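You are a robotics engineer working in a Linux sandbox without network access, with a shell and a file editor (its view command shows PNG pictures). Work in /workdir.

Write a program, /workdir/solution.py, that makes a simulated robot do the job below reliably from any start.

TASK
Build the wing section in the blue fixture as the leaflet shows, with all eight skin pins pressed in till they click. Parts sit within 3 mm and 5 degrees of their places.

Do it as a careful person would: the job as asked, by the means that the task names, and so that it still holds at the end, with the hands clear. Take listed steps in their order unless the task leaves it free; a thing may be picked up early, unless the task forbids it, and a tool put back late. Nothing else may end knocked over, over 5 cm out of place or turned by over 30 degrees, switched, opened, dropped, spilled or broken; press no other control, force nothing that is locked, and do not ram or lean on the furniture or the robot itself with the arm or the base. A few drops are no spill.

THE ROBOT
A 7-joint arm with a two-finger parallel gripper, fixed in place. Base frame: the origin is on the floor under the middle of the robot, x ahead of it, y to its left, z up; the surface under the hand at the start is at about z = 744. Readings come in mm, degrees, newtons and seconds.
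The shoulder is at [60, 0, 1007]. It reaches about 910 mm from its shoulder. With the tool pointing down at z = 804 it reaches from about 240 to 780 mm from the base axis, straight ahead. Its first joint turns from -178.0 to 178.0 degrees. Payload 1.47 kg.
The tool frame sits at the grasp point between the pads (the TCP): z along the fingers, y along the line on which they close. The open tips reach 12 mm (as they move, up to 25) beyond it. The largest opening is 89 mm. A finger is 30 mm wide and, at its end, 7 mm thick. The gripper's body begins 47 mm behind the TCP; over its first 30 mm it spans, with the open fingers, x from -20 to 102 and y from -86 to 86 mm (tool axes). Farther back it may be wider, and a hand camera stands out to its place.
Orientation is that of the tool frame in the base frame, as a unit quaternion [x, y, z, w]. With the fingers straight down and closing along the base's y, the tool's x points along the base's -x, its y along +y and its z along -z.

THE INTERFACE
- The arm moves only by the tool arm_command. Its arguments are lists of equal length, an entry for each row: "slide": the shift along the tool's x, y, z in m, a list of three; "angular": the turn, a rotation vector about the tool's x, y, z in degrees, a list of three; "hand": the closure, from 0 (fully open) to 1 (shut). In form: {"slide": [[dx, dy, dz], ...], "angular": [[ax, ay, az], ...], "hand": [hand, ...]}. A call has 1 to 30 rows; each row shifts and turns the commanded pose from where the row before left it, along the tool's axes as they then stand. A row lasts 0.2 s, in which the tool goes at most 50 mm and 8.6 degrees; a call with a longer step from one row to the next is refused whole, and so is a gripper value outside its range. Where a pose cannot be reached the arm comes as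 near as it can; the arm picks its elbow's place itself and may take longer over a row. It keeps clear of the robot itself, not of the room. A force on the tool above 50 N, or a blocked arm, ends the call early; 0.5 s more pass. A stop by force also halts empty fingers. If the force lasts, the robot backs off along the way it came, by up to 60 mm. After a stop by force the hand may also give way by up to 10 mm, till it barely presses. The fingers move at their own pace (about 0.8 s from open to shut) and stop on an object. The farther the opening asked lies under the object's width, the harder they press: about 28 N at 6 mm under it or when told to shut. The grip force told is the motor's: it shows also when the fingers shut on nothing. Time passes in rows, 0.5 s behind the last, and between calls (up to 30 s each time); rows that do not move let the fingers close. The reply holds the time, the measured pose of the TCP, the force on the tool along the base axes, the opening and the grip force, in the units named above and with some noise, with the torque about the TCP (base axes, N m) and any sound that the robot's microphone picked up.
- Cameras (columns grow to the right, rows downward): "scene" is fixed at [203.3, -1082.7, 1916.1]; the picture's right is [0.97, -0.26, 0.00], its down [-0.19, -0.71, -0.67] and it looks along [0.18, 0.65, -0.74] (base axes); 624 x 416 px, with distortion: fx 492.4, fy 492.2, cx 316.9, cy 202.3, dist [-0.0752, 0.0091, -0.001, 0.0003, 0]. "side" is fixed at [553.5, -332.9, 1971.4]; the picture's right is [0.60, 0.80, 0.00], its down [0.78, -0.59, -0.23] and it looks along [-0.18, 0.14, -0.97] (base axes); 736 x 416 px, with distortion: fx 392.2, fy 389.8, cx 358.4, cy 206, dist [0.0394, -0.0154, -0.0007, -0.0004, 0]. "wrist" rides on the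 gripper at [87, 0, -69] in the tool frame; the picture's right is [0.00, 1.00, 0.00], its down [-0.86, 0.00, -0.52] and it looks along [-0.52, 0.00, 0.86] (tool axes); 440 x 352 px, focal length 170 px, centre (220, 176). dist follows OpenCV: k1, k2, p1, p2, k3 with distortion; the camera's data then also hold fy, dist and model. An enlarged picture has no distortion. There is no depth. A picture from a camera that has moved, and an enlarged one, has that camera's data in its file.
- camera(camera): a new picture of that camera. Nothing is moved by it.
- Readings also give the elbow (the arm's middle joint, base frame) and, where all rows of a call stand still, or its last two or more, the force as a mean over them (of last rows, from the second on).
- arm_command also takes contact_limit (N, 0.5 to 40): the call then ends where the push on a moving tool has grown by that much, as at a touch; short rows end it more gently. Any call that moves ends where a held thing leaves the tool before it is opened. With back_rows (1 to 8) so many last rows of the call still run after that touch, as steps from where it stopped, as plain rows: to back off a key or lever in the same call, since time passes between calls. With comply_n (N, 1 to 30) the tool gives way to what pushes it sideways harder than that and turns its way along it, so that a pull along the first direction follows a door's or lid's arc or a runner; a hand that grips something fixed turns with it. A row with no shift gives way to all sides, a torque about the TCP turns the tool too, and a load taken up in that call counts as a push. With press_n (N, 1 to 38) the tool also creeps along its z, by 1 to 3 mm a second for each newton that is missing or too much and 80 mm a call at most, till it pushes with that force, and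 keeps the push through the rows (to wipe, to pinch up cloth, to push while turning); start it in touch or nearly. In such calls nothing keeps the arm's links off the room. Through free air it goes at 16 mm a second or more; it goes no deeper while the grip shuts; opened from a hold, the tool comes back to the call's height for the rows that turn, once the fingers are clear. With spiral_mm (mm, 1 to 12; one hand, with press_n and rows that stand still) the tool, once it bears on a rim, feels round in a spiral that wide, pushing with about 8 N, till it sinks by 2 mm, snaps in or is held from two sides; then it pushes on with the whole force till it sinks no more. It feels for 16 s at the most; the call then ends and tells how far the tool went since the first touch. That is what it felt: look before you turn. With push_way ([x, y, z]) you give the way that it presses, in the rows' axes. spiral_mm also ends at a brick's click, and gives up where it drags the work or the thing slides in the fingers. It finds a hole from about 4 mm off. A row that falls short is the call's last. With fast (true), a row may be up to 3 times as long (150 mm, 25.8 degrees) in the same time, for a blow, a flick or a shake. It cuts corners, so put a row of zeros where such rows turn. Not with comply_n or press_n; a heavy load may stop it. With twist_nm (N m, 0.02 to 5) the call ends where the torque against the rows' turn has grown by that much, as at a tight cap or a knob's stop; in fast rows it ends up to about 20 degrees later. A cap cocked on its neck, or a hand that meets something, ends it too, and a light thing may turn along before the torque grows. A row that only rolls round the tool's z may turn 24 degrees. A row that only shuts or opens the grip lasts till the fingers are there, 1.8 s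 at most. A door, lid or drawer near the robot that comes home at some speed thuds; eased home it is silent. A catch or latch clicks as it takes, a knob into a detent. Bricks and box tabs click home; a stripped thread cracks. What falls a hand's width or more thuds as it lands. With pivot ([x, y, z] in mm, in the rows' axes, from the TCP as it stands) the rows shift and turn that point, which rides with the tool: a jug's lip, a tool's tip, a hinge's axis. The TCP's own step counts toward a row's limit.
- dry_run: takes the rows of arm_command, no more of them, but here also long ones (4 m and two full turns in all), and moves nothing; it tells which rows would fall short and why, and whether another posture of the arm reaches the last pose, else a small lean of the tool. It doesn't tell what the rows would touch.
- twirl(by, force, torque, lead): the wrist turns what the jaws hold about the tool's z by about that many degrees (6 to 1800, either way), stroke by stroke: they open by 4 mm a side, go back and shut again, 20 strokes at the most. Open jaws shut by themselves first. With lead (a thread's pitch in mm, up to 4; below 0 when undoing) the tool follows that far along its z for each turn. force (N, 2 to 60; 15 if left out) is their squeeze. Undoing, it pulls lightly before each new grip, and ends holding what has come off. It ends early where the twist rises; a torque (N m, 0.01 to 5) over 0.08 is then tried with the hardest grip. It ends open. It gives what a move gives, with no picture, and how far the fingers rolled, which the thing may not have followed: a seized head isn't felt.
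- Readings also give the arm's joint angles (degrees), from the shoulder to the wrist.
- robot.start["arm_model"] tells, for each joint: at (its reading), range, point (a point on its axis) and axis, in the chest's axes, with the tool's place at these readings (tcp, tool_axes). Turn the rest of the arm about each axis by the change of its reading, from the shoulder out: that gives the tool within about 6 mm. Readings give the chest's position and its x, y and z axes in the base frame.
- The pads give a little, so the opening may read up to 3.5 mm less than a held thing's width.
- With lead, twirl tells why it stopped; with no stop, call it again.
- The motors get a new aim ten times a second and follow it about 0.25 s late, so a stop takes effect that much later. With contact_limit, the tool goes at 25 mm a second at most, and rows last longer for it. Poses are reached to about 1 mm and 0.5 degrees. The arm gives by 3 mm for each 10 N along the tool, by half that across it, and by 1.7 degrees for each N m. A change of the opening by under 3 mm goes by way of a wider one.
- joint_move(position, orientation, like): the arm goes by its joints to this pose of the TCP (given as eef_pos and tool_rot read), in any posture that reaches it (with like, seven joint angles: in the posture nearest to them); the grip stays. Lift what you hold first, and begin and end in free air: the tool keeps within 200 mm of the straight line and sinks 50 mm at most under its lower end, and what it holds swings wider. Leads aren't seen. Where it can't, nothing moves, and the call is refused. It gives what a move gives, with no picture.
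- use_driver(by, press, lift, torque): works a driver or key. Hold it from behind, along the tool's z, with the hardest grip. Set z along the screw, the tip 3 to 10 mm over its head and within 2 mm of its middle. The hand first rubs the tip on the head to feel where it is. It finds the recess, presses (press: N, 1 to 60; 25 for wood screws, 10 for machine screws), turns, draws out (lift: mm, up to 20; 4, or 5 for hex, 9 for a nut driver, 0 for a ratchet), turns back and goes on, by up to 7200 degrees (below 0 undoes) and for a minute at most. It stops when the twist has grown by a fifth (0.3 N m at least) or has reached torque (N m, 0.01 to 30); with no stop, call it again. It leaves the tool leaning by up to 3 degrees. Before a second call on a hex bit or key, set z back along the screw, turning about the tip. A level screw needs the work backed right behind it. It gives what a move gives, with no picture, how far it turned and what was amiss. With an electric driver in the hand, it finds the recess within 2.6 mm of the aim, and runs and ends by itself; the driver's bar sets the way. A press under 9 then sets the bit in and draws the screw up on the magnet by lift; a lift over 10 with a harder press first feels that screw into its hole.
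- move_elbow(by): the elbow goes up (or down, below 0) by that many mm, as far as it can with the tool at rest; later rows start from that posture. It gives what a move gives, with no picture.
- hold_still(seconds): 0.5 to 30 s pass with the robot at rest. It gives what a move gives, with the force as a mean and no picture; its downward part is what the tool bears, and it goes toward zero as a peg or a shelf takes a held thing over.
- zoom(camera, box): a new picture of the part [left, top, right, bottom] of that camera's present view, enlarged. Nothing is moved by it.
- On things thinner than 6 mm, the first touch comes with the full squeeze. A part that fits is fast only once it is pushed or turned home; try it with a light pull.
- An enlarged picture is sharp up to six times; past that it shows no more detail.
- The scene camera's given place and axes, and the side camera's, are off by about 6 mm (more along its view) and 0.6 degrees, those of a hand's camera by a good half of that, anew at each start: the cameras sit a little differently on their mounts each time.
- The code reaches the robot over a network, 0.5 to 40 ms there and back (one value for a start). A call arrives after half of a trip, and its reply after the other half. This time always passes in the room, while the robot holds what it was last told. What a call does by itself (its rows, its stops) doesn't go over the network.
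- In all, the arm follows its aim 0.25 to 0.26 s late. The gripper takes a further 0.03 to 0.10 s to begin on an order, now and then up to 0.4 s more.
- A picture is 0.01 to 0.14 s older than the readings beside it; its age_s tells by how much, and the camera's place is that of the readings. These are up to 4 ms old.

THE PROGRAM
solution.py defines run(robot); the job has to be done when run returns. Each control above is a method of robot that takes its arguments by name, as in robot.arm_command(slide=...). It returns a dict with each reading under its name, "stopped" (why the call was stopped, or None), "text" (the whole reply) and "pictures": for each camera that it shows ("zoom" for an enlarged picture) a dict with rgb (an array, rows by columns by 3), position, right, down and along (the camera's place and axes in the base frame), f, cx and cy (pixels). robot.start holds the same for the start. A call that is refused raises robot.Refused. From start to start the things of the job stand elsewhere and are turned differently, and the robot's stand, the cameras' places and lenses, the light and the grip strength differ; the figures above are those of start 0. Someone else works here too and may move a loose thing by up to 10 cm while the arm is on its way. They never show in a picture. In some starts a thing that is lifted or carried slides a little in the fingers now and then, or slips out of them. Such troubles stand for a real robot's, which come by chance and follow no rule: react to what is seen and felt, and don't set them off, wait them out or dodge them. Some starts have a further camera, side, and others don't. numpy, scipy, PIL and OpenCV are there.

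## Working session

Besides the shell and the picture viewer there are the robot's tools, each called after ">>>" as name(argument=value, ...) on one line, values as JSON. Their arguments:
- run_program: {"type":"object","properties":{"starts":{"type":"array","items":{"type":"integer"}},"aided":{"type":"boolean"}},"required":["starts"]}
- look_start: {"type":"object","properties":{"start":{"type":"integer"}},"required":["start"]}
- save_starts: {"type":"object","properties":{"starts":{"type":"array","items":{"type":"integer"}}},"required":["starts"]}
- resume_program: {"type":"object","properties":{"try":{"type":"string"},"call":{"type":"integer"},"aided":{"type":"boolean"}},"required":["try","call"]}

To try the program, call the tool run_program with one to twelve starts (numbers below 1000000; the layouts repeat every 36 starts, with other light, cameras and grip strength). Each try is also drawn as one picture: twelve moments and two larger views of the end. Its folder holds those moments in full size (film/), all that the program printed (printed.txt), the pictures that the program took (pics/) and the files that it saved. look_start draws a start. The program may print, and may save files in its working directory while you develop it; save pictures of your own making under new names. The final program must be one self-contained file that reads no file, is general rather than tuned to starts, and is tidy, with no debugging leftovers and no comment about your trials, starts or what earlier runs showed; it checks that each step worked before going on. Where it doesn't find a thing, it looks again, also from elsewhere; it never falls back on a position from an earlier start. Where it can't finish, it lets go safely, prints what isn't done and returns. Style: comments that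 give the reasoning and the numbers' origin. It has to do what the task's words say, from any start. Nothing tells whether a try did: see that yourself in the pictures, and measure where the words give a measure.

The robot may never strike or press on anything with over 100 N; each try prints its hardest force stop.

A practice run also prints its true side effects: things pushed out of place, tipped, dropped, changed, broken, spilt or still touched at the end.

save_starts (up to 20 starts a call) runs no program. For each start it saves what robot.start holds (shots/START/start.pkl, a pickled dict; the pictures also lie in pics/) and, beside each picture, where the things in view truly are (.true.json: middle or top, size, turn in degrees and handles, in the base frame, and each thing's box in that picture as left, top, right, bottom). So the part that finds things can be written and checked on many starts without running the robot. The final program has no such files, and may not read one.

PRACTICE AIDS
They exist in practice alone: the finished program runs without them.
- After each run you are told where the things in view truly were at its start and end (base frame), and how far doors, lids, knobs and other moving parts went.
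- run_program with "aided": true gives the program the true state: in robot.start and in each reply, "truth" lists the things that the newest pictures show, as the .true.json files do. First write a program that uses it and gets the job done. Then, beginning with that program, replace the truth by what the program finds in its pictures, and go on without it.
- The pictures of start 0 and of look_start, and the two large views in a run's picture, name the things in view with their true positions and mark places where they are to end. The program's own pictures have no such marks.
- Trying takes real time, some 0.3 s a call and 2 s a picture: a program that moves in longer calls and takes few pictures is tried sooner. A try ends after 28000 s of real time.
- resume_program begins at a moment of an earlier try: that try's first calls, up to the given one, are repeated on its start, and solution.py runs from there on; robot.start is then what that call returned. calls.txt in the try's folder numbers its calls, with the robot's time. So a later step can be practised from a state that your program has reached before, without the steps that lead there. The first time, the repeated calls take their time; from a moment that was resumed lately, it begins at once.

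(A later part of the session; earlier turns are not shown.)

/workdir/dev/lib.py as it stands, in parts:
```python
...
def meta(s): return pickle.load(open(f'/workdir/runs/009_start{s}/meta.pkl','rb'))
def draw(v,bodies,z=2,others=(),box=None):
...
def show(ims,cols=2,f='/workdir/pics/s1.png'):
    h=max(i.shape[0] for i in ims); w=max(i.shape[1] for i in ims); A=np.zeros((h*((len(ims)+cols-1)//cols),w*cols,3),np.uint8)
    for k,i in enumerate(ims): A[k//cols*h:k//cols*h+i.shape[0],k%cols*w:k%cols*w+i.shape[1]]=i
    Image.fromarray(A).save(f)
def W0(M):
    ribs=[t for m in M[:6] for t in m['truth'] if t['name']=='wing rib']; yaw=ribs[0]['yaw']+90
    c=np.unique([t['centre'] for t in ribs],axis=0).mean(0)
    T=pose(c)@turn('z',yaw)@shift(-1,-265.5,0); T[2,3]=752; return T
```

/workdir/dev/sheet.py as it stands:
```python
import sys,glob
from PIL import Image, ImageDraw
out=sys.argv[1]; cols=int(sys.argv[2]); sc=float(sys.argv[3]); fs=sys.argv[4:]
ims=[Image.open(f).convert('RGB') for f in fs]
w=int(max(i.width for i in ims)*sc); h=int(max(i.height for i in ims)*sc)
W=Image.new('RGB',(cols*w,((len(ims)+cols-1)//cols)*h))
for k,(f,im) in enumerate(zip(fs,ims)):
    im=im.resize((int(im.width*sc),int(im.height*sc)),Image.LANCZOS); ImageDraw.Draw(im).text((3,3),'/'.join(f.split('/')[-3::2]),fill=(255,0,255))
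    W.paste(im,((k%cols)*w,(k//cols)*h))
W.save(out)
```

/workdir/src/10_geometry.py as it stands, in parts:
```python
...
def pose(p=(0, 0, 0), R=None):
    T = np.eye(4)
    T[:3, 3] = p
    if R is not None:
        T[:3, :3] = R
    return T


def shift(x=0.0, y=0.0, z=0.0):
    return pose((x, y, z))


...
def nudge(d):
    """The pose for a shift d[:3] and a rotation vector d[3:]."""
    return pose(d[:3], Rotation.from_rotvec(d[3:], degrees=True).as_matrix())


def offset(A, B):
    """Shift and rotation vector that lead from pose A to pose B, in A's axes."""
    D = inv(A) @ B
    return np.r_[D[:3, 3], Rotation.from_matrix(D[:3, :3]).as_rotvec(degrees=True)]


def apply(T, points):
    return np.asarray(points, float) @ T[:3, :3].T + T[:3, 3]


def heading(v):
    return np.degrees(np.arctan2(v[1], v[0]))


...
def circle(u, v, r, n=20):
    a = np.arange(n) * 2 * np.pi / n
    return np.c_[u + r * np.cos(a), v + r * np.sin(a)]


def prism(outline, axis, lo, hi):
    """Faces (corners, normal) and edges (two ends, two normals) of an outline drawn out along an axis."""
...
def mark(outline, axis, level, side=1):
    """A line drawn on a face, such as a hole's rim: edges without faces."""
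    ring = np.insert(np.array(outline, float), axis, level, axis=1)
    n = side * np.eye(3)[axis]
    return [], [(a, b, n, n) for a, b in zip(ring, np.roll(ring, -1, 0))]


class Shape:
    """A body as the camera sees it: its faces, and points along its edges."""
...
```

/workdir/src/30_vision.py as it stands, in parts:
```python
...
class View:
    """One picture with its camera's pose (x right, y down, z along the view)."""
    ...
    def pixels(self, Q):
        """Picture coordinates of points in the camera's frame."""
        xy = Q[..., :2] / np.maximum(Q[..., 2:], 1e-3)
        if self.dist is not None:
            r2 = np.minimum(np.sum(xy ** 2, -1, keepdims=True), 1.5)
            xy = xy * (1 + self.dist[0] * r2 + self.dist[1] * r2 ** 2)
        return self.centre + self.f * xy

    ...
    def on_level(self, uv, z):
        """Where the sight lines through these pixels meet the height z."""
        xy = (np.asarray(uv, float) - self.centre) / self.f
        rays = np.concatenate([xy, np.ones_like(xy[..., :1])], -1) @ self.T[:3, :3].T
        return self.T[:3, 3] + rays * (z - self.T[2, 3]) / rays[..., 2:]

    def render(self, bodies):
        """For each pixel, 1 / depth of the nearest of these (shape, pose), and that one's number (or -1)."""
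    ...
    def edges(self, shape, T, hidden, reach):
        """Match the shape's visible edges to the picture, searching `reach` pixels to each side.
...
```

View /workdir/pics/s1.png

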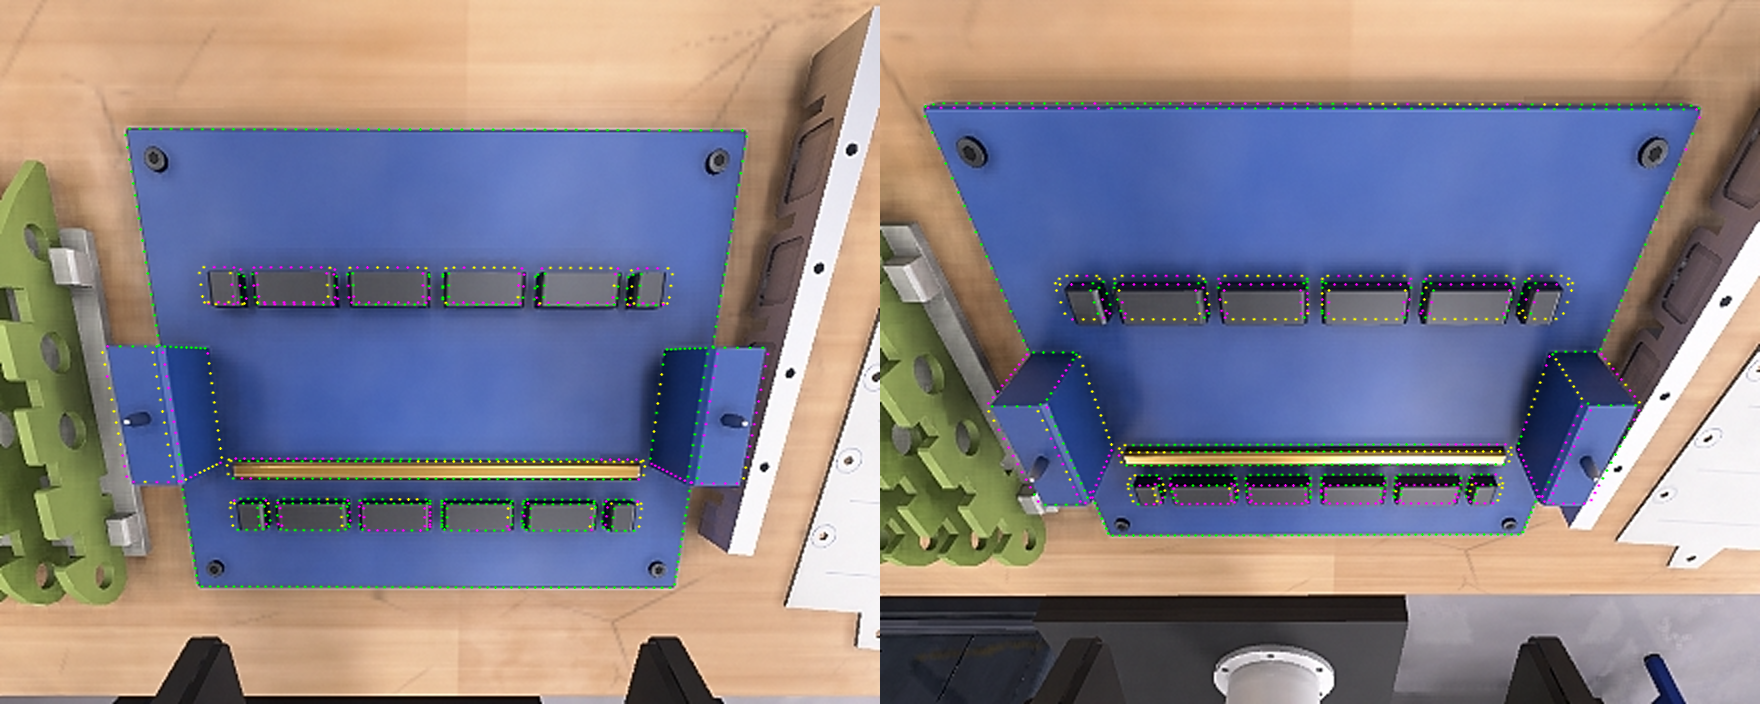

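```bash
cd /workdir && cat > dev/l1.py <<'E'
exec(open('dev/lib.py').read())
import json
def load(f):
    c=json.load(open(f[:-4]+'.json')); c['rgb']=np.array(Image.open(f).convert('RGB')); return c
for r in ('004','005','006','007'):
  for f in sorted(glob.glob(f'runs/{r}_start0/pics/*.png')):
    c=load(f)
    if c['position'][2]>1500: continue
    v=View(c); print(f[5:8],f.split('/')[-1][:-4],np.round(c['position']),v.on_level([220,176],760).round(),round(c['f']),end=' | ')
E
python3 dev/l1.py
```

```text
004 000_wrist [ 300.  110. 1172.] [549. 110. 760.] 170 | 004 003_wrist [ 463.   -9. 1057.] [1123. -130.  760.] 170 | 004 004_zoom [ 463.   -9. 1057.] [ 777. -223.  760.] 1027 | 004 005_zoom [ 463.   -9. 1057.] [ 795. -121.  760.] 1027 | 004 006_zoom [ 463.   -9. 1057.] [813. -20. 760.] 1027 | 004 007_zoom [ 463.   -9. 1057.] [831.  80. 760.] 1027 | 004 008_zoom [ 463.   -9. 1057.] [1067. -378.  760.] 1027 | 004 009_zoom [ 463.   -9. 1057.] [1096. -210.  760.] 1027 | 004 010_zoom [ 463.   -9. 1057.] [1125.  -43.  760.] 1027 | 004 011_zoom [ 463.   -9. 1057.] [1155.  124.  760.] 1027 | 005 000_wrist [ 300.  110. 1172.] [549. 110. 760.] 170 | 005 003_wrist [ 378. -100. 1053.] [ 464. -101.  760.] 170 | 005 004_zoom [ 378. -100. 1053.] [ 399. -101.  760.] 341 | 005 008_wrist [ 402.  -79. 1055.] [ 402. -165.  760.] 170 | 005 009_zoom [ 402.  -79. 1055.] [ 399. -100.  760.] 341 | 005 012_wrist [ 422.  -92. 1054.] [ 341. -121.  760.] 170 | 005 013_zoom [ 422.  -92. 1054.] [400. -99. 760.] 341 | 005 017_wrist [400.  89. 988.] [ 400. -192.  760.] 170 | 005 018_zoom [400.  89. 988.] [399. -94. 760.] 341 | 005 019_zoom [400.  89. 988.] [399. -94. 760.] 681 | 005 022_wrist [ 299.    3. 1017.] [ 457. -156.  760.] 170 | 005 023_zoom [ 299.    3. 1017.] [396. -97. 760.] 341 | 005 027_wrist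 [211. -98. 987.] [494. -98. 760.] 170 | 005 028_zoom [211. -98. 987.] [ 394. -100.  760.] 341 | 005 029_zoom [211. -98. 987.] [ 394. -100.  760.] 681 | 005 032_wrist [ 315. -151. 1038.] [462. -68. 760.] 170 | 005 033_zoom [ 315. -151. 1038.] [ 399. -102.  760.] 341 | 005 037_wrist [ 396. -289. 1018.] [ 470. -289.  760.] 170 | 005 038_zoom [ 396. -289. 1018.] [ 415. -291.  760.] 341 | 005 042_wrist [416. -95. 958.] [ 417. -391.  760.] 170 | 005 043_zoom [416. -95. 958.] [ 414. -286.  760.] 341 | 005 044_zoom [416. -95. 958.] [ 414. -286.  760.] 681 | 005 047_wrist [ 579. -366.  996.] [ 580. -470.  760.] 170 | 005 048_zoom [ 579. -366.  996.] [ 611. -446.  760.] 273 | 005 052_wrist [ 513. -348.  959.] [ 659. -495.  760.] 170 | 005 053_zoom [ 513. -348.  959.] [ 605. -443.  760.] 273 | 005 054_zoom [ 513. -348.  959.] [ 606. -443.  760.] 1016 | 005 057_wrist [ 401. -402.  955.] [ 402. -645.  760.] 170 | 005 058_zoom [ 401. -402.  955.] [ 400. -560.  760.] 273 | 005 059_zoom [ 401. -402.  955.] [ 399. -559.  760.] 1013 | 005 063_wrist [ 400. -503.  999.] [ 400. -608.  760.] 170 | 005 064_zoom [ 400. -503.  999.] [ 399. -553.  760.] 273 | 005 065_zoom [ 400. -503.  999.] [ 399. -554.  760.] 1016 | 005 071_wrist [ 383.  167. 1029.] [463. 169. 760.] 170 | 005 072_zoom [ 383.  167. 1029.] [402. 169. 760.] 341 | 005 075_wrist [258. 171. 984.] [492. 170. 760.] 170 | 005 076_zoom [258. 171. 984.] [407. 170. 760.] 341 | 006 000_wrist [ 300.  110. 1172.] [549. 110. 760.] 170 | 006 004_wrist [403. -36. 932.] [403. 179. 760.] 170 | 006 005_zoom [403. -36. 932.] [402. 114. 760.] 238 | 006 006_zoom [403. -36. 933.] [324. 114. 760.] 594 | 006 007_zoom [403. -36. 933.] [402. 114. 760.] 594 | 006 008_zoom [403. -36. 933.] [477. 114. 760.] 594 | 006 015_wrist [ 422.  -15. 1018.] [ 384. -167.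  760.] 170 | 006 018_wrist [ 422.  -15. 1018.] [ 384. -167.  760.] 170 | 006 021_wrist [ 422.  -15. 1018.] [ 384. -167.  760.] 170 | 006 024_wrist [ 422.  -15. 1018.] [ 384. -167.  760.] 170 | 006 030_wrist [490. 103. 928.] [387. 102. 760.] 170 | 006 033_wrist [490. 103. 865.] [426. 102. 760.] 170 | 006 039_wrist [489. 102. 969.] [363. 102. 760.] 170 | 006 040_zoom [489. 102. 969.] [432. 102. 760.] 341 | 006 043_wrist [489. -95. 929.] [387. -95. 760.] 170 | 007 000_wrist [ 300.  110. 1172.] [549. 110. 760.] 170 | 
```

```bash
cd /workdir && cat >> dev/lib.py <<'E'
import json
X0=nudge(np.array([-0.28,-0.55,-4.63,-0.058,0.026,-0.171]))
def load(f,E=X0):
    if not f.endswith('png'): f=glob.glob(f'/workdir/runs/{f[:3]}_start0/pics/{f[4:]}_*.png')[0]
    c=json.load(open(f[:-4]+'.json')); c['rgb']=np.array(Image.open(f).convert('RGB')); v=View(c); v.T=v.T@E; return v
E
cat > dev/f2.py <<'E'
exec(open('dev/lib.py').read())
V=[load('005/'+n) for n in '004 009 013 018 023 028 033 019 029'.split()]
T,sh,E=fit(PLATE,shift(401.3,-95.5,752),V[:7],(5,5,5,0,0,2),search=(4,2.5,2.5))
print(T[:3,3],heading(T[:,0]),sh)
show([draw(v,[(FIXTURE,T)]) for v in V[7:]])
E
python3 dev/f2.py
```

```text
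[401.4  -95.14 751.63] -0.013381075906889374 0.5815217391304348
```

View /workdir/pics/s1.png

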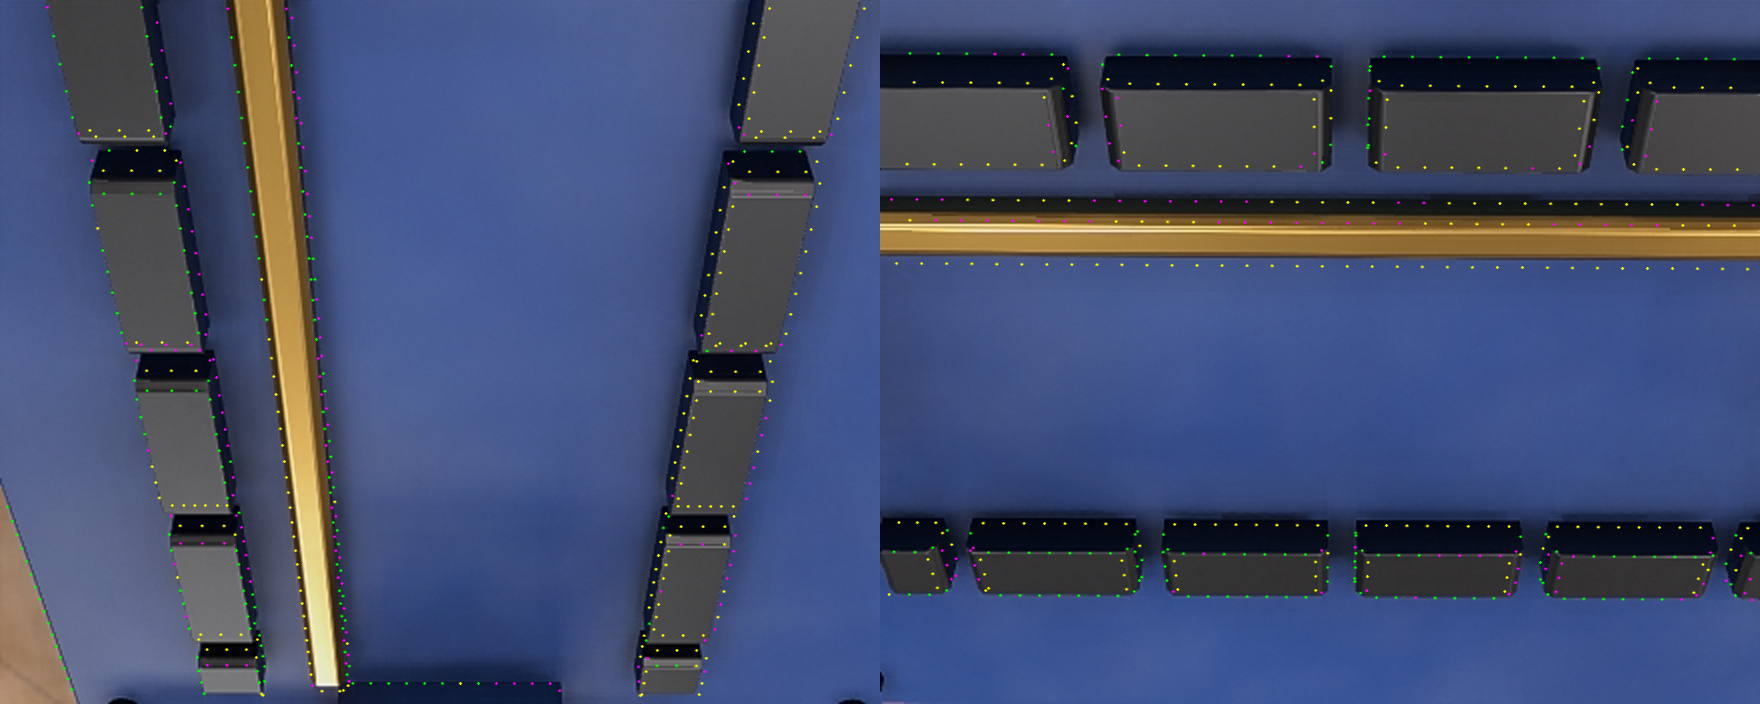

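```bash
cd /workdir && cat >> dev/lib.py <<'E'
def fitdims(make,par,sets,free,eye,search=(2.5,)*6,sig=2.0,others=()):
    # sets: list of [T, views]
    names=list(par); x0=np.array([par[n] for n in names],float); x=x0.copy(); n=len(x); moved=np.zeros((len(sets),12))
    pr=1/np.maximum(np.r_[free,eye],1e-4)**2; Es=[np.eye(4) for _ in sets]
    for reach in search:
        sh=make(**dict(zip(names,x))); D=[]
        for i in range(n):
            for eps in (1e-4,-1e-4):
                y=x.copy(); y[i]+=eps; P=make(**dict(zip(names,y))).points
                if P.shape==sh.points.shape: break
            D.append((P-sh.points)/eps)
        D=np.array(D); N=n+12*len(sets); H=np.zeros((N,N)); b=np.zeros(N); es=[]
        for si,(T,V) in enumerate(sets):
            for v in V:
                hid=cv2.dilate(v.render(list(others)+v.hand)[0],np.ones((3,3)))
                k,normal,found,weight=v.edges(sh,T,hid,reach); C=inv(v.T)@T; Q=apply(C,sh.points[k])
                if not len(k): continue
                g=v.f/Q[:,2:]*np.c_[normal,-np.sum(normal*Q[:,:2],1)/Q[:,2]]; h=g@C[:3,:3]
                J=np.zeros((len(k),N)); J[:,:n]=np.einsum('nkd,kd->kn',D[:,k],h)
                J[:,n+12*si:n+12*si+12]=np.c_[h,np.radians(np.cross(sh.points[k],h)),-g,-np.radians(np.cross(Q,g))]
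                e=np.sum(normal*(found-v.pixels(Q)),1); w=weight/(1+(e/(reach/2.5))**2)**2/0.3**2; es.append(e[weight>0.2])
                H+=J.T@(w[:,None]*J); b+=J.T@(w*e)
        P=np.r_[np.full(n,1/sig**2),np.tile(pr,len(sets))]; H+=np.diag(P); b-=P*np.r_[x-x0,moved.ravel()]
        d=np.linalg.solve(H,b); x+=d[:n]; dd=d[n:].reshape(-1,12); moved+=dd
        for si,S in enumerate(sets):
            S[0]=S[0]@nudge(dd[si,:6]); Es[si]=Es[si]@nudge(dd[si,6:])
            for v in S[1]: v.T=v.T@nudge(dd[si,6:])
    e=np.concatenate(es); sd=np.sqrt(np.diag(np.linalg.inv(H)))[:n]
    print({k:(round(a,2),round(s,2)) for k,a,s in zip(names,x.tolist(),sd.tolist())},'med',np.median(abs(e)).round(3),'in',np.mean(abs(e)<0.8).round(2))
    return dict(zip(names,x)),sh,Es
E
cat > dev/f3.py <<'E'
exec(open('dev/lib.py').read())
def make(x0,x1,y,th,cx,cw,ch,cc,cd,ce,sw,kx,kw,kh,kc,kd,kl,pw,pi,po,ph,pc):
    out=[("blue",box(x0,x1,-y,y,-th,0)),("gold",prism([(kx-kw,0),(kx+kw,0),(kx+kw,kh-kd),(kx+kw-kc,kh),(kx-kw+kc,kh),(kx-kw,kh-kd)],1,-kl,kl))]
    for x in (-cx,cx):
        for c in (-72,-24,24,72):
            w=24-sw; out.append(("grey",prism([(c-w,0),(c+w,0),(c+w,ch-cd),(c+w-cc,ch),(c-w+cc,ch),(c-w,ch-cd)],0,x-cw,x+cw)))
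        for s in (-1,1):
            out.append(("grey",prism([(s*(96+sw),0),(s*ce,0),(s*ce,ch),(s*(96+sw+cc),ch),(s*(96+sw),ch-cd)],0,x-cw,x+cw)))
    out+=[("blue",prism([(s*pi,0),(s*po,0),(s*po,ph),(s*(pi+pc),ph),(s*pi,ph-pc)],0,-pw,pw)) for s in (-1,1)]
    return Shape(out,step=5)
par=dict(x0=-110,x1=130,y=149,th=12,cx=60.2,cw=8,ch=11.5,cc=2.5,cd=3,ce=114,sw=3.5,kx=-34,kw=5,kh=6,kc=2,kd=2,kl=114,pw=30.5,pi=123,po=148.5,ph=50,pc=2.5)
sets=[[shift(401.4,-95.14,751.63),[load('005/'+n) for n in '004 009 013 018 023 028 033 019 029'.split()]]]
for s in (1,2,4,7,8,13):
    M=meta(s); V=[View(m['pic']) for m in M[:4]]
    T,sh,E=fit(PLATE,W0(M),V,(20,20,10,0,0,5),search=(14,7,4,2.5,2.5),eye=(4,4,6,.6,.6,.6)); sets.append([T,V])
par,sh,Es=fitdims(make,par,sets,(2,2,2,0,0,1),(3,3,3,.4,.4,.4),search=(2.5,)*10)
for (T,V),E in zip(sets,Es): print(T[:3,3],round(heading(T[:,0]),2),offset(np.eye(4),E))
T,V=sets[0]
show([draw(v,[(sh,T)]) for v in (V[3],V[8])])
E
python3 dev/f3.py
```

```text
{'x0': (-109.43, 0.01), 'x1': (131.43, 0.02), 'y': (149.36, 0.02), 'th': (12.87, 0.08), 'cx': (60.05, 0.01), 'cw': (7.91, 0.0), 'ch': (11.6, 0.02), 'cc': (1.35, 0.01), 'cd': (4.28, 0.09), 'ce': (114.49, 0.02), 'sw': (3.72, 0.01), 'kx': (-34.18, 0.01), 'kw': (4.49, 0.01), 'kh': (7.07, 0.02), 'kc': (1.19, 0.01), 'kd': (7.45, 0.03), 'kl': (115.24, 0.03), 'pw': (31.84, 0.01), 'pi': (123.1, 0.02), 'po': (147.95, 0.02), 'ph': (49.73, 0.02), 'pc': (2.69, 0.01)} med 0.279 in 0.87
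[400.83 -95.09 751.02] 0.16 [-1.   -0.52  0.27 -0.08  0.2  -0.09]
[349.38 357.05 751.58] 45.68 [ 0.21  0.12 -0.35  0.02 -0.   -0.14]
[449.48  55.49 751.58] -0.29 [ 0.3   0.62 -0.94  0.05 -0.06  0.06]
[350.52 426.96 751.34] 45.19 [ 0.14  0.63 -1.03  0.05 -0.   -0.07]
[449.13  54.8  751.46] -0.21 [ 0.26  0.32 -0.48  0.04 -0.06  0.03]
[398.73 -45.14 750.5 ] -0.7 [ 0.64  1.13 -1.43  0.08 -0.16  0.16]
[500.45 104.28 751.81] -0.44 [ 0.06  0.66 -0.87  0.06 -0.05  0.16]
```

View /workdir/pics/s1.png

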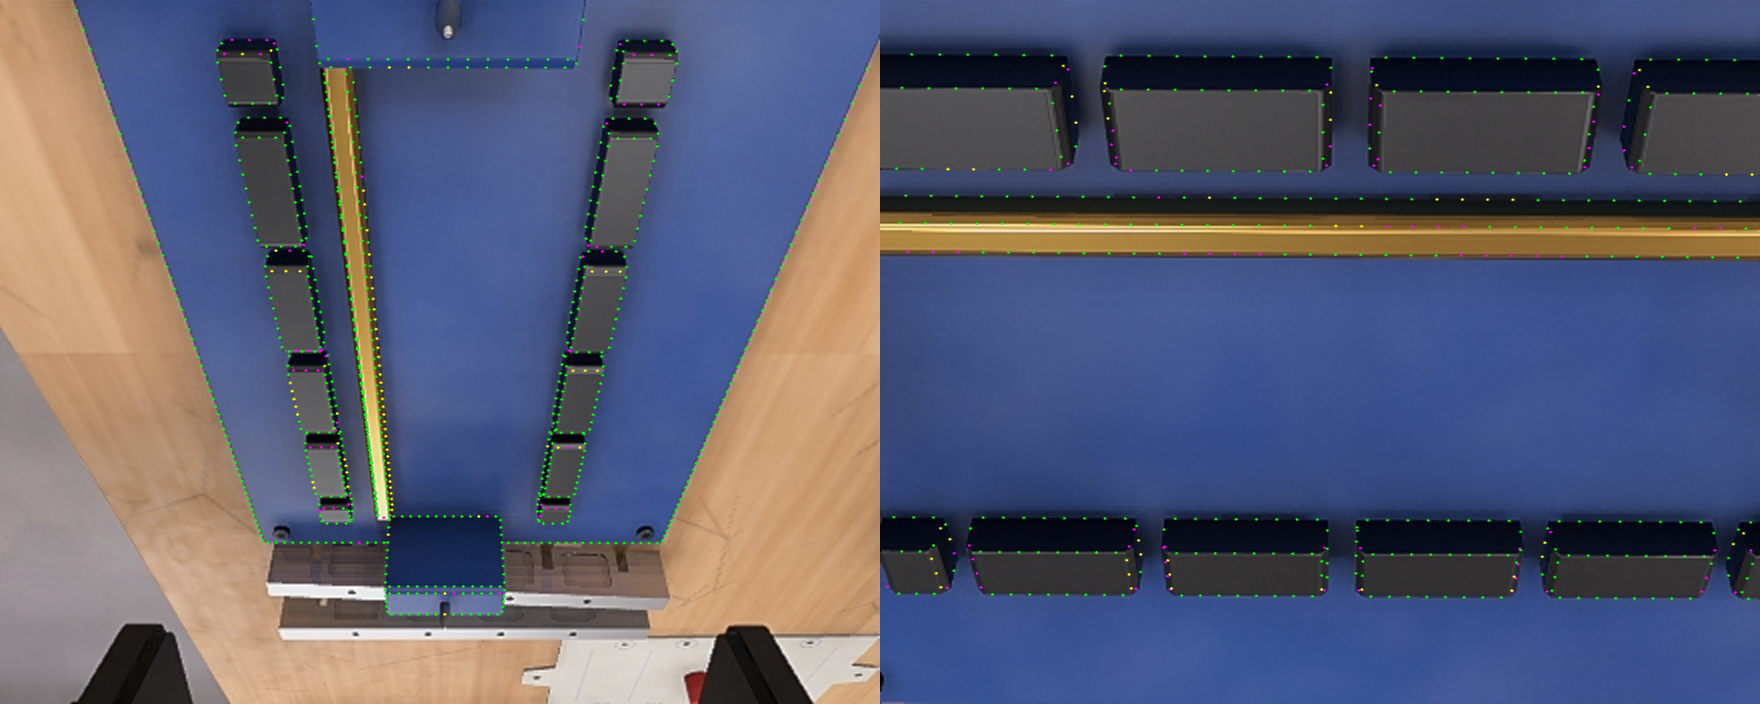

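```bash
cd /workdir && python3 - <<'E'
import re
s=open('dev/f3.py').read()
head=s[:s.index('par=dict')]
open('dev/f4.py','w').write(head+'''
par=dict(x0=-109.4,x1=131.4,y=149.4,th=12,cx=60.05,cw=8,ch=11.6,cc=1.5,cd=3,ce=114.5,sw=3.6,kx=-34,kw=4.7,kh=7,kc=1.5,kd=3,kl=115,pw=31.8,pi=123,po=148,ph=50,pc=2.7)
F=make(**par)
for s in (1,2,4,7,8,13):
    M=meta(s)
    for use in ([0,1,2,3],[0,1,2,3,4,5]):
        V=[View(M[i]['pic']) for i in use]
        T,sh,E=fit(PLATE,W0(M),V,(20,20,10,0,0,5),search=(14,7,4,2.5,2.5),eye=(4,4,6,.6,.6,.6))
        T,sh,E2=fit(F,T,V,(20,20,10,0,0,5),search=(2.5,2.5,2.5,2.5),eye=(4,4,6,.6,.6,.6))
        print(s,T[:3,3],round(heading(T[:,0]),2),round(sh,2),offset(np.eye(4),E@E2))
    if s in (1,8):
      for v in V:
        T2,sh,_=fit(F,T,[v],(5,5,5,2,2,2),search=(2.5,2.5)); print('    ',offset(T,T2),round(sh,2))
''')
E
python3 dev/f4.py
```

```text
1 [349.38 357.04 751.72] 45.75 0.83 [ 1.68  1.67 -0.38 -0.39  0.14 -1.02]
1 [349.28 357.12 751.67] 44.99 0.82 [ 2.07  1.88 -0.25 -0.35 -0.14 -0.33]
     [ 0.02 -0.    0.07  0.04 -0.03  0.02] 0.84
     [ 0.08  0.16  0.17 -0.03 -0.09  0.01] 0.8
     [-0.07  0.08 -0.09  0.01  0.02 -0.01] 0.82
     [-0.1  -0.27 -0.23 -0.12 -0.    0.04] 0.84
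     [-0.03 -0.39  0.43 -0.15 -0.01 -0.03] 0.8
     [-0.02  0.47  0.29  0.06 -0.03 -0.08] 0.82
2 [449.49  55.5  751.67] -0.19 0.81 [ 2.6  -1.87  4.77 -0.18 -0.13  0.18]
2 [449.48  55.47 751.67] -0.02 0.8 [ 2.85 -1.71  4.82 -0.14 -0.13  0.01]
4 [350.57 427.02 751.38] 45.22 0.79 [ 5.17 -2.75 -0.68 -0.01 -0.04  0.13]
4 [350.54 427.05 751.33] 44.97 0.78 [ 5.43 -2.98 -0.7  -0.06 -0.15  0.35]
7 [449.21  54.78 751.71] -0.11 0.77 [ 1.72 -2.07 -3.02  0.04 -0.26  0.16]
7 [449.19  54.76 751.69] 0.03 0.76 [ 1.55 -1.81 -2.96  0.09 -0.2   0.04]
8 [398.72 -45.15 750.61] -0.57 0.78 [ 1.59 -5.22 -2.5  -0.21 -0.13  0.43]
8 [398.73 -45.24 750.69] 0.03 0.79 [ 1.31 -5.37 -2.61 -0.24  0.08 -0.12]
     [-0.36 -0.3   0.02  0.13  0.37 -0.02] 0.85
     [ 0.08 -0.5   0.11  0.22 -0.06  0.03] 0.79
     [ 0.2   0.37 -0.02 -0.25  0.01 -0.01] 0.81
     [-0.15  0.42 -0.3   0.07  0.15  0.05] 0.86
     [-0.05  0.57 -0.85  0.1  -0.03 -0.03] 0.78
     [ 0.2   1.38  1.28  0.18  0.1  -0.02] 0.83
13 [500.42 104.28 751.92] -0.38 0.81 [ 2.96 -2.78  1.34  0.03 -0.08  0.51]
13 [500.4  104.22 751.96] 0.02 0.81 [ 2.99 -2.54  1.36  0.07  0.02  0.13]
```

```bash
cd /workdir && python3 - <<'E'
s=open('dev/f3.py').read()
head=s[:s.index('par=dict')]
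open('dev/f4.py','w').write(head+'''
par0=dict(x0=-109.4,x1=131.4,y=149.4,th=12,cx=60.05,cw=8,ch=11.6,cc=1.5,cd=3,ce=114.5,sw=3.6,kx=-34,kw=4.7,kh=7,kc=1.5,kd=3,kl=115,pw=31.8,pi=123,po=148,ph=50,pc=2.7)
for g in (1,1.5,2.2):
  sets=[[shift(401.4,-95.14,751.63),[load('005/'+n) for n in '004 009 013 018 023 028 033 019 029 038 072'.split()]]]
  for s in (1,2,4,7,8,13):
    M=meta(s); V=[View(m['pic']) for m in M[:6]]
    T,sh,E=fit(PLATE,W0(M),V,(20,20,10,0,0,5),search=(14,7,4,2.5,2.5),eye=(4,4,6,.6,.6,.6)); sets.append([T,V])
  for T,V in sets:
    for v in V: v.smooth=cv2.GaussianBlur((v.rgb/255)**g*255*1.5**(g-1),(0,0),0.6)
  par,sh,Es=fitdims(make,par0,sets,(2,2,2,0,0,1),(3,3,3,.4,.4,.4),search=(2.5,)*8)
  print([ (T[2,3].round(2),round(heading(T[:,0]),2)) for T,V in sets])
''')
E
python3 dev/f4.py | sed 's/np.float64//g'
```

```text
{'x0': (-109.55, 0.01), 'x1': (131.58, 0.01), 'y': (149.53, 0.01), 'th': (11.76, 0.05), 'cx': (60.07, 0.0), 'cw': (7.91, 0.0), 'ch': (11.72, 0.02), 'cc': (1.24, 0.01), 'cd': (4.22, 0.08), 'ce': (114.61, 0.02), 'sw': (3.76, 0.01), 'kx': (-34.14, 0.01), 'kw': (4.51, 0.01), 'kh': (7.27, 0.02), 'kc': (1.18, 0.01), 'kd': (16.72, 1.56), 'kl': (115.32, 0.04), 'pw': (31.84, 0.01), 'pi': (123.15, 0.01), 'po': (148.0, 0.01), 'ph': (49.95, 0.02), 'pc': (2.69, 0.01)} med 0.282 in 0.88
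[((750.96), (0.03)), ((751.45), (44.98)), ((751.42), (-0.02)), ((751.26), (44.97)), ((751.56), (0.03)), ((750.56), (0.01)), ((751.69), (0.02))]
{'x0': (-109.58, 0.01), 'x1': (131.64, 0.01), 'y': (149.54, 0.01), 'th': (11.92, 0.06), 'cx': (60.08, 0.0), 'cw': (7.94, 0.0), 'ch': (11.88, 0.02), 'cc': (1.38, 0.01), 'cd': (4.43, 0.09), 'ce': (114.59, 0.02), 'sw': (3.73, 0.01), 'kx': (-34.13, 0.01), 'kw': (4.41, 0.01), 'kh': (7.21, 0.02), 'kc': (1.12, 0.01), 'kd': (15.67, 1.66), 'kl': (115.32, 0.04), 'pw': (31.85, 0.01), 'pi': (123.16, 0.01), 'po': (147.98, 0.01), 'ph': (49.98, 0.02), 'pc': (2.67, 0.01)} med 0.269 in 0.88
[((750.91), (0.03)), ((751.41), (44.99)), ((751.41), (-0.02)), ((751.37), (44.98)), ((751.57), (0.03)), ((750.57), (0.02)), ((751.65), (0.02))]
{'x0': (-109.61, 0.01), 'x1': (131.68, 0.01), 'y': (149.53, 0.01), 'th': (12.26, 0.06), 'cx': (60.11, 0.01), 'cw': (8.0, 0.0), 'ch': (11.98, 0.02), 'cc': (1.54, 0.02), 'cd': (4.55, 0.09), 'ce': (114.6, 0.02), 'sw': (3.71, 0.01), 'kx': (-34.1, 0.01), 'kw': (2.83, 0.01), 'kh': (7.11, 0.02), 'kc': (-0.41, 0.01), 'kd': (0.7, 0.04), 'kl': (115.37, 0.04), 'pw': (31.86, 0.01), 'pi': (123.19, 0.01), 'po': (147.95, 0.01), 'ph': (49.96, 0.02), 'pc': (2.66, 0.01)} med 0.288 in 0.87
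[((750.98), (0.01)), ((751.41), (44.98)), ((751.43), (-0.01)), ((751.5), (44.98)), ((751.75), (0.04)), ((750.61), (0.02)), ((751.64), (0.03))]
```

```bash
cd /workdir && cat > src/20_models.py <<'E'
# ---------------------------------------------------------------- the kit
# All sizes were measured in close-up pictures. The fixture's frame lies on top of its plate, midway
# between the dowels: x runs from the ribs' noses (the brass bar's side) to their tails, y along the span.

STATIONS = (-96, -48, 0, 48, 96)  # the combs' slots
HOLES = (-72, -24, 24, 72)  # the pin holes along a spar
PLATE = [("blue", box(-109.6, 131.6, -149.5, 149.5, -12, 0))]
PLATE += [("blue", prism([(s * 123.2, 0), (s * 148, 0), (s * 148, 50), (s * 125.9, 50), (s * 123.2, 47.3)], 0, -31.9, 31.9))
          for s in (-1, 1)]
TEETH = [("grey", prism([(a, 0), (b, 0), (b, 8), (b - 1.3, 11.8), (a + 1.3, 11.8), (a, 8)], 0, x - 7.9, x + 7.9))
         for x in (-60, 60) for a, b in zip((-115,) + tuple(y + 3.7 for y in STATIONS), tuple(y - 3.7 for y in STATIONS) + (115,))]
FIXTURE = Shape(PLATE + TEETH + [(None, box(-39, -29, -116, 116, 0, 7))], step=5)
E
cat > dev/cal.py <<'E'
exec(open('dev/lib.py').read())
out={}
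for s in (0,1,2,4,7,8,13):
    if s==0:
        V=[load('005/'+n,np.eye(4)) for n in '004 009 013 018 023 028 033 038 072'.split()]; T=shift(401,-95,752)
    else:
        M=meta(s); V=[View(m['pic']) for m in M[:6]]; T=W0(M)
    T,sh,E=fit(Shape(PLATE,5),T,V,(20,20,10,0,0,5),search=(14,7,4,2.5),eye=(4,4,6,.6,.6,.6))
    T,sh,E2=fit(FIXTURE,T,V,(20,20,10,0,0,5),search=(2.5,2.5,2.5,2.5),eye=(4,4,6,.6,.6,.6))
    out[s]=(T,E@E2,np.mean([v.cast for v in V],0)); print(s,T[:3,3],round(heading(T[:,0]),2),round(sh,2),offset(np.eye(4),E@E2))
pickle.dump(out,open('dev/cal.pkl','wb'))
E
python3 dev/cal.py
cat >> dev/lib.py <<'E'
try: CAL=pickle.load(open('/workdir/dev/cal.pkl','rb'))
except Exception: CAL={}
def cv(s,tag,n=None):
    out=[]
    for m in meta(s):
        if m['tag'].startswith(tag):
            v=View(m['pic'],CAL[s][2]); v.T=v.T@CAL[s][1]; v.m=m; v.tool=pose(m['p'],m['R']); out.append(v)
    return out if n is None else out[n]
def l0(n): 
    v=load(n,CAL[0][1]); v.cast=CAL[0][2]; return v
E
cat > dev/f5.py <<'E'
exec(open('dev/lib.py').read())
def make(nx,nz,n1x,n1z,n2x,n2z,n3x,tx,tz,t1x,t1z,t2x,t2z,t3x,a1x,a1z,a2x,a2z,a3x,a3z,a4x,kx,kw,kh,sw,sz,gw,gz,c,d,t,h1x,h1z,h1r,h2z,h2r,h3x,h4x,h4z,h4r):
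    def notch(x,w,z): return [(x+w+c,50),(x+w,50-d),(x+w,z),(x-w,z),(x-w,50-d),(x-w-c,50)]
    o=[(nx,nz),(n1x,n1z),(n2x,n2z),(n3x,0),(kx-kw,0),(kx-kw,kh),(kx+kw,kh),(kx+kw,0),(tx,0),(tx,tz),(t1x,t1z),(t2x,t2z)]
    o+=notch(60,sw,sz)+notch(20,gw,gz)+notch(-20,gw,gz)+notch(-60,sw,sz)+[(a1x,a1z),(a2x,a2z),(a3x,a3z)]
    P=[("green",prism(o,1,-t,t))]
    for h in ((h1x,h1z,h1r),(0,h2z,h2r),(h3x,h2z,h2r),(h4x,h4z,h4r)):
        P+=[("green",mark(circle(*h,n=12),1,s*t,s)) for s in (-1,1)]
    return Shape(P,step=3)
par=dict(nx=-102.6,nz=16,n1x=-100,n1z=6,n2x=-94.6,n2z=1.5,n3x=-89,tx=127.7,tz=4,t1x=106,t1z=25,t2x=84,t2z=43,t3x=0,a1x=-81.8,a1z=45,a2x=-92.5,a2z=36.5,a3x=-100.3,a3z=26,a4x=0,kx=-34,kw=5.6,kh=8,sw=7.5,sz=32,gw=6.5,gz=38,c=1.5,d=2.5,t=3,h1x=-84,h1z=20.5,h1r=8,h2z=21,h2r=10,h3x=39,h4x=90,h4z=17,h4r=8)
R=make(**par)
V=[l0('006/'+n) for n in '005 006 007 008'.split()]+[l0('005/072'),l0('005/076')]
T,sh,_=fit(R,shift(402-12.5,102,748),V,(5,3,1,2,0,2),search=(5,2.5,2.5)); print(T[:3,3],sh)
sets=[[T,V]]
par,R,_=fitdims(make,par,sets,(2,2,.5,2,0,2),np.zeros(6),sig=1.)
T=sets[0][0]; print(T[:3,3])
show([draw(v,[(R,T)],z=2,box=(0,60,440,330)) for v in V[:4]])
E
python3 dev/f5.py
```

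```text
0 [400.81 -95.09 750.98] 0.02 0.81 [-0.9  -0.75 -4.57 -0.09  0.14 -0.15]
1 [349.27 357.12 751.43] 44.99 0.84 [ 2.06  1.8  -0.3  -0.36 -0.14 -0.33]
2 [449.46  55.48 751.46] -0.01 0.8 [ 2.84 -1.75  4.74 -0.15 -0.13  0.  ]
4 [350.52 427.01 751.17] 44.97 0.79 [ 5.38 -3.11 -0.92 -0.09 -0.15  0.36]
7 [449.21  54.77 751.55] 0.02 0.76 [ 1.5  -1.8  -3.15  0.08 -0.19  0.05]
8 [398.72 -45.26 750.79] -0.01 0.8 [ 1.28 -5.15 -2.9  -0.23  0.08 -0.09]
13 [500.38 104.24 751.71] 0.01 0.83 [ 2.95 -2.48  1.38  0.09  0.02  0.15]
[391.   101.88 747.47] 0.7003501750875438
{'nx': (-102.75, 0.1), 'nz': (15.97, 0.37), 'n1x': (-99.75, 0.26), 'n1z': (6.69, 0.48), 'n2x': (-94.62, 0.54), 'n2z': (1.89, 0.33), 'n3x': (-88.01, 0.73), 'tx': (127.79, 0.08), 'tz': (5.08, 0.13), 't1x': (107.48, 0.44), 't1z': (25.37, 0.39), 't2x': (85.65, 0.27), 't2z': (42.23, 0.16), 't3x': (0.0, 1.0), 'a1x': (-81.68, 0.28), 'a1z': (45.84, 0.15), 'a2x': (-93.95, 0.18), 'a2z': (36.89, 0.21), 'a3x': (-100.84, 0.17), 'a3z': (25.84, 0.33), 'a4x': (0.0, 1.0), 'kx': (-34.06, 0.03), 'kw': (5.59, 0.03), 'kh': (8.73, 0.07), 'sw': (7.49, 0.01), 'sz': (32.02, 0.03), 'gw': (6.34, 0.01), 'gz': (37.86, 0.03), 'c': (1.44, 0.02), 'd': (1.97, 0.05), 't': (2.87, 0.01), 'h1x': (-84.0, 0.08), 'h1z': (20.71, 0.08), 'h1r': (8.39, 0.06), 'h2z': (21.06, 0.03), 'h2r': (10.31, 0.02), 'h3x': (39.05, 0.04), 'h4x': (90.03, 0.05), 'h4z': (16.92, 0.07), 'h4r': (8.42, 0.04)} med 0.276 in 0.89
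[391.02 102.   747.36]
```

View /workdir/pics/s1.png

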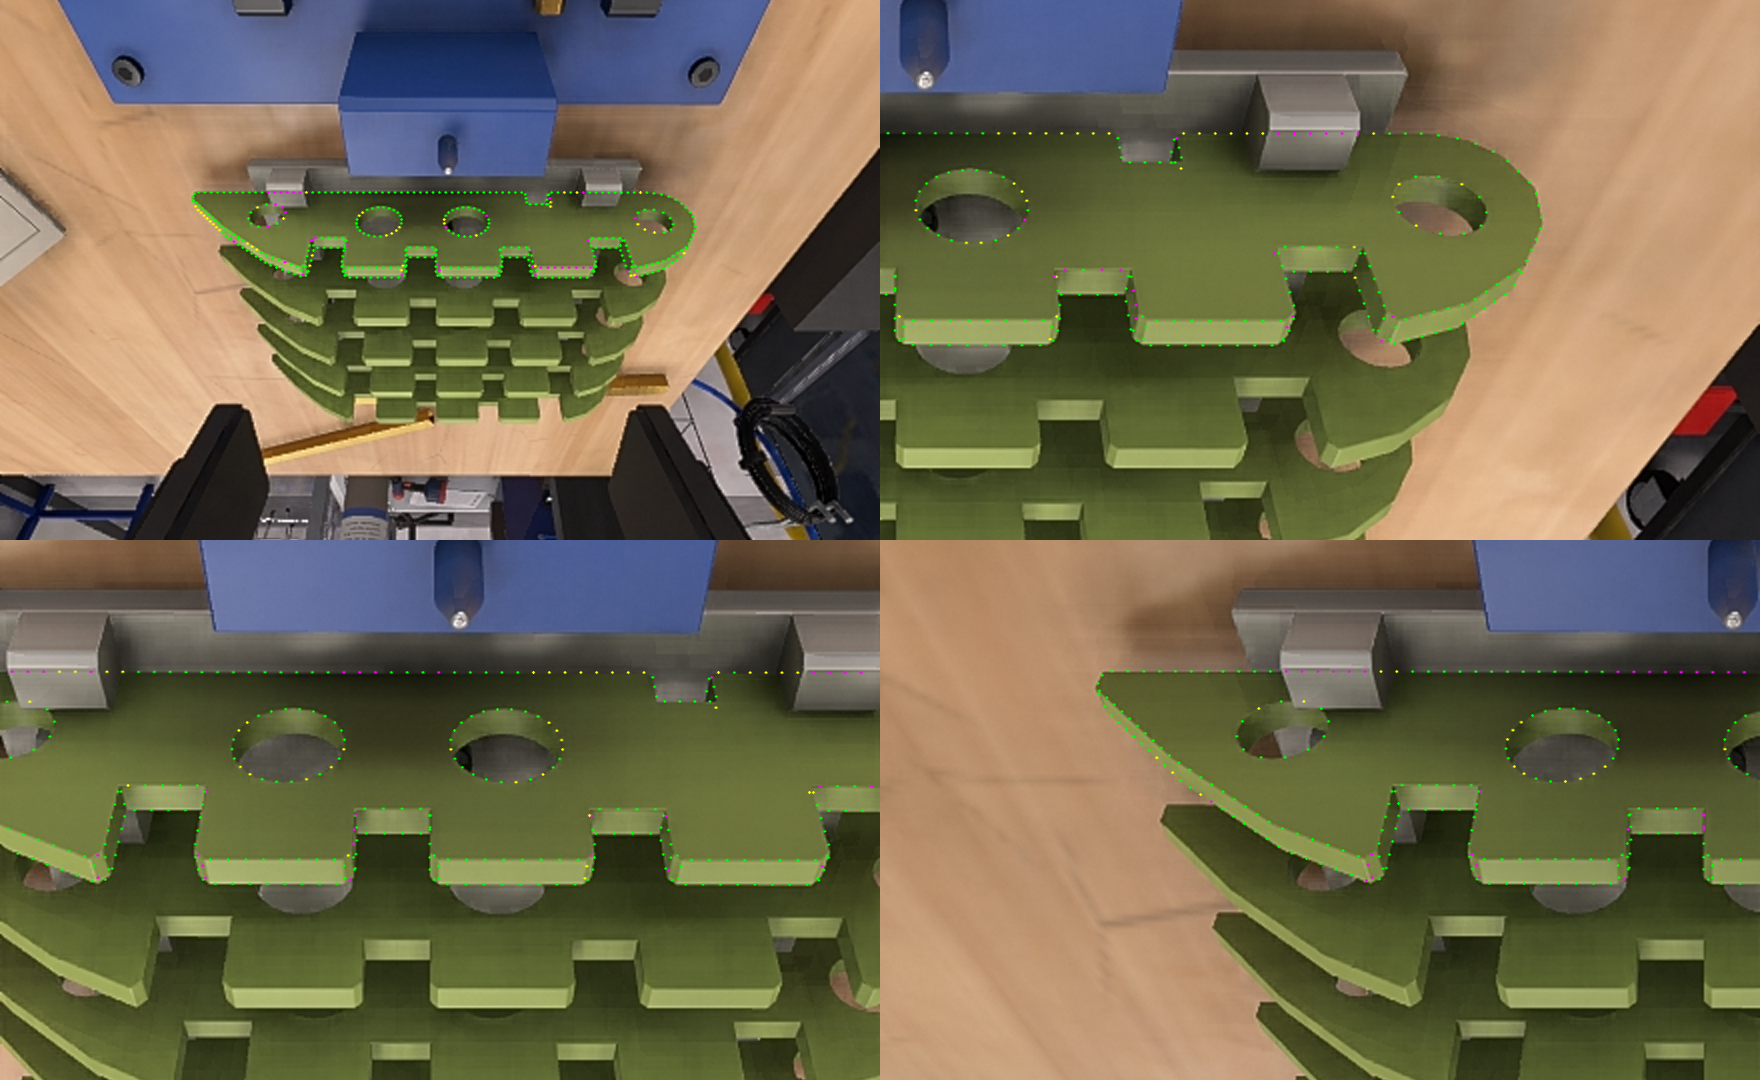

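```bash
cd /workdir && python3 dev/sheet.py pics/s1.png 4 1 $(for n in 043 044 048 054 058 059 064 065; do ls runs/005_start0/pics/${n}_*.png; done)
```

```text
(no output)
```

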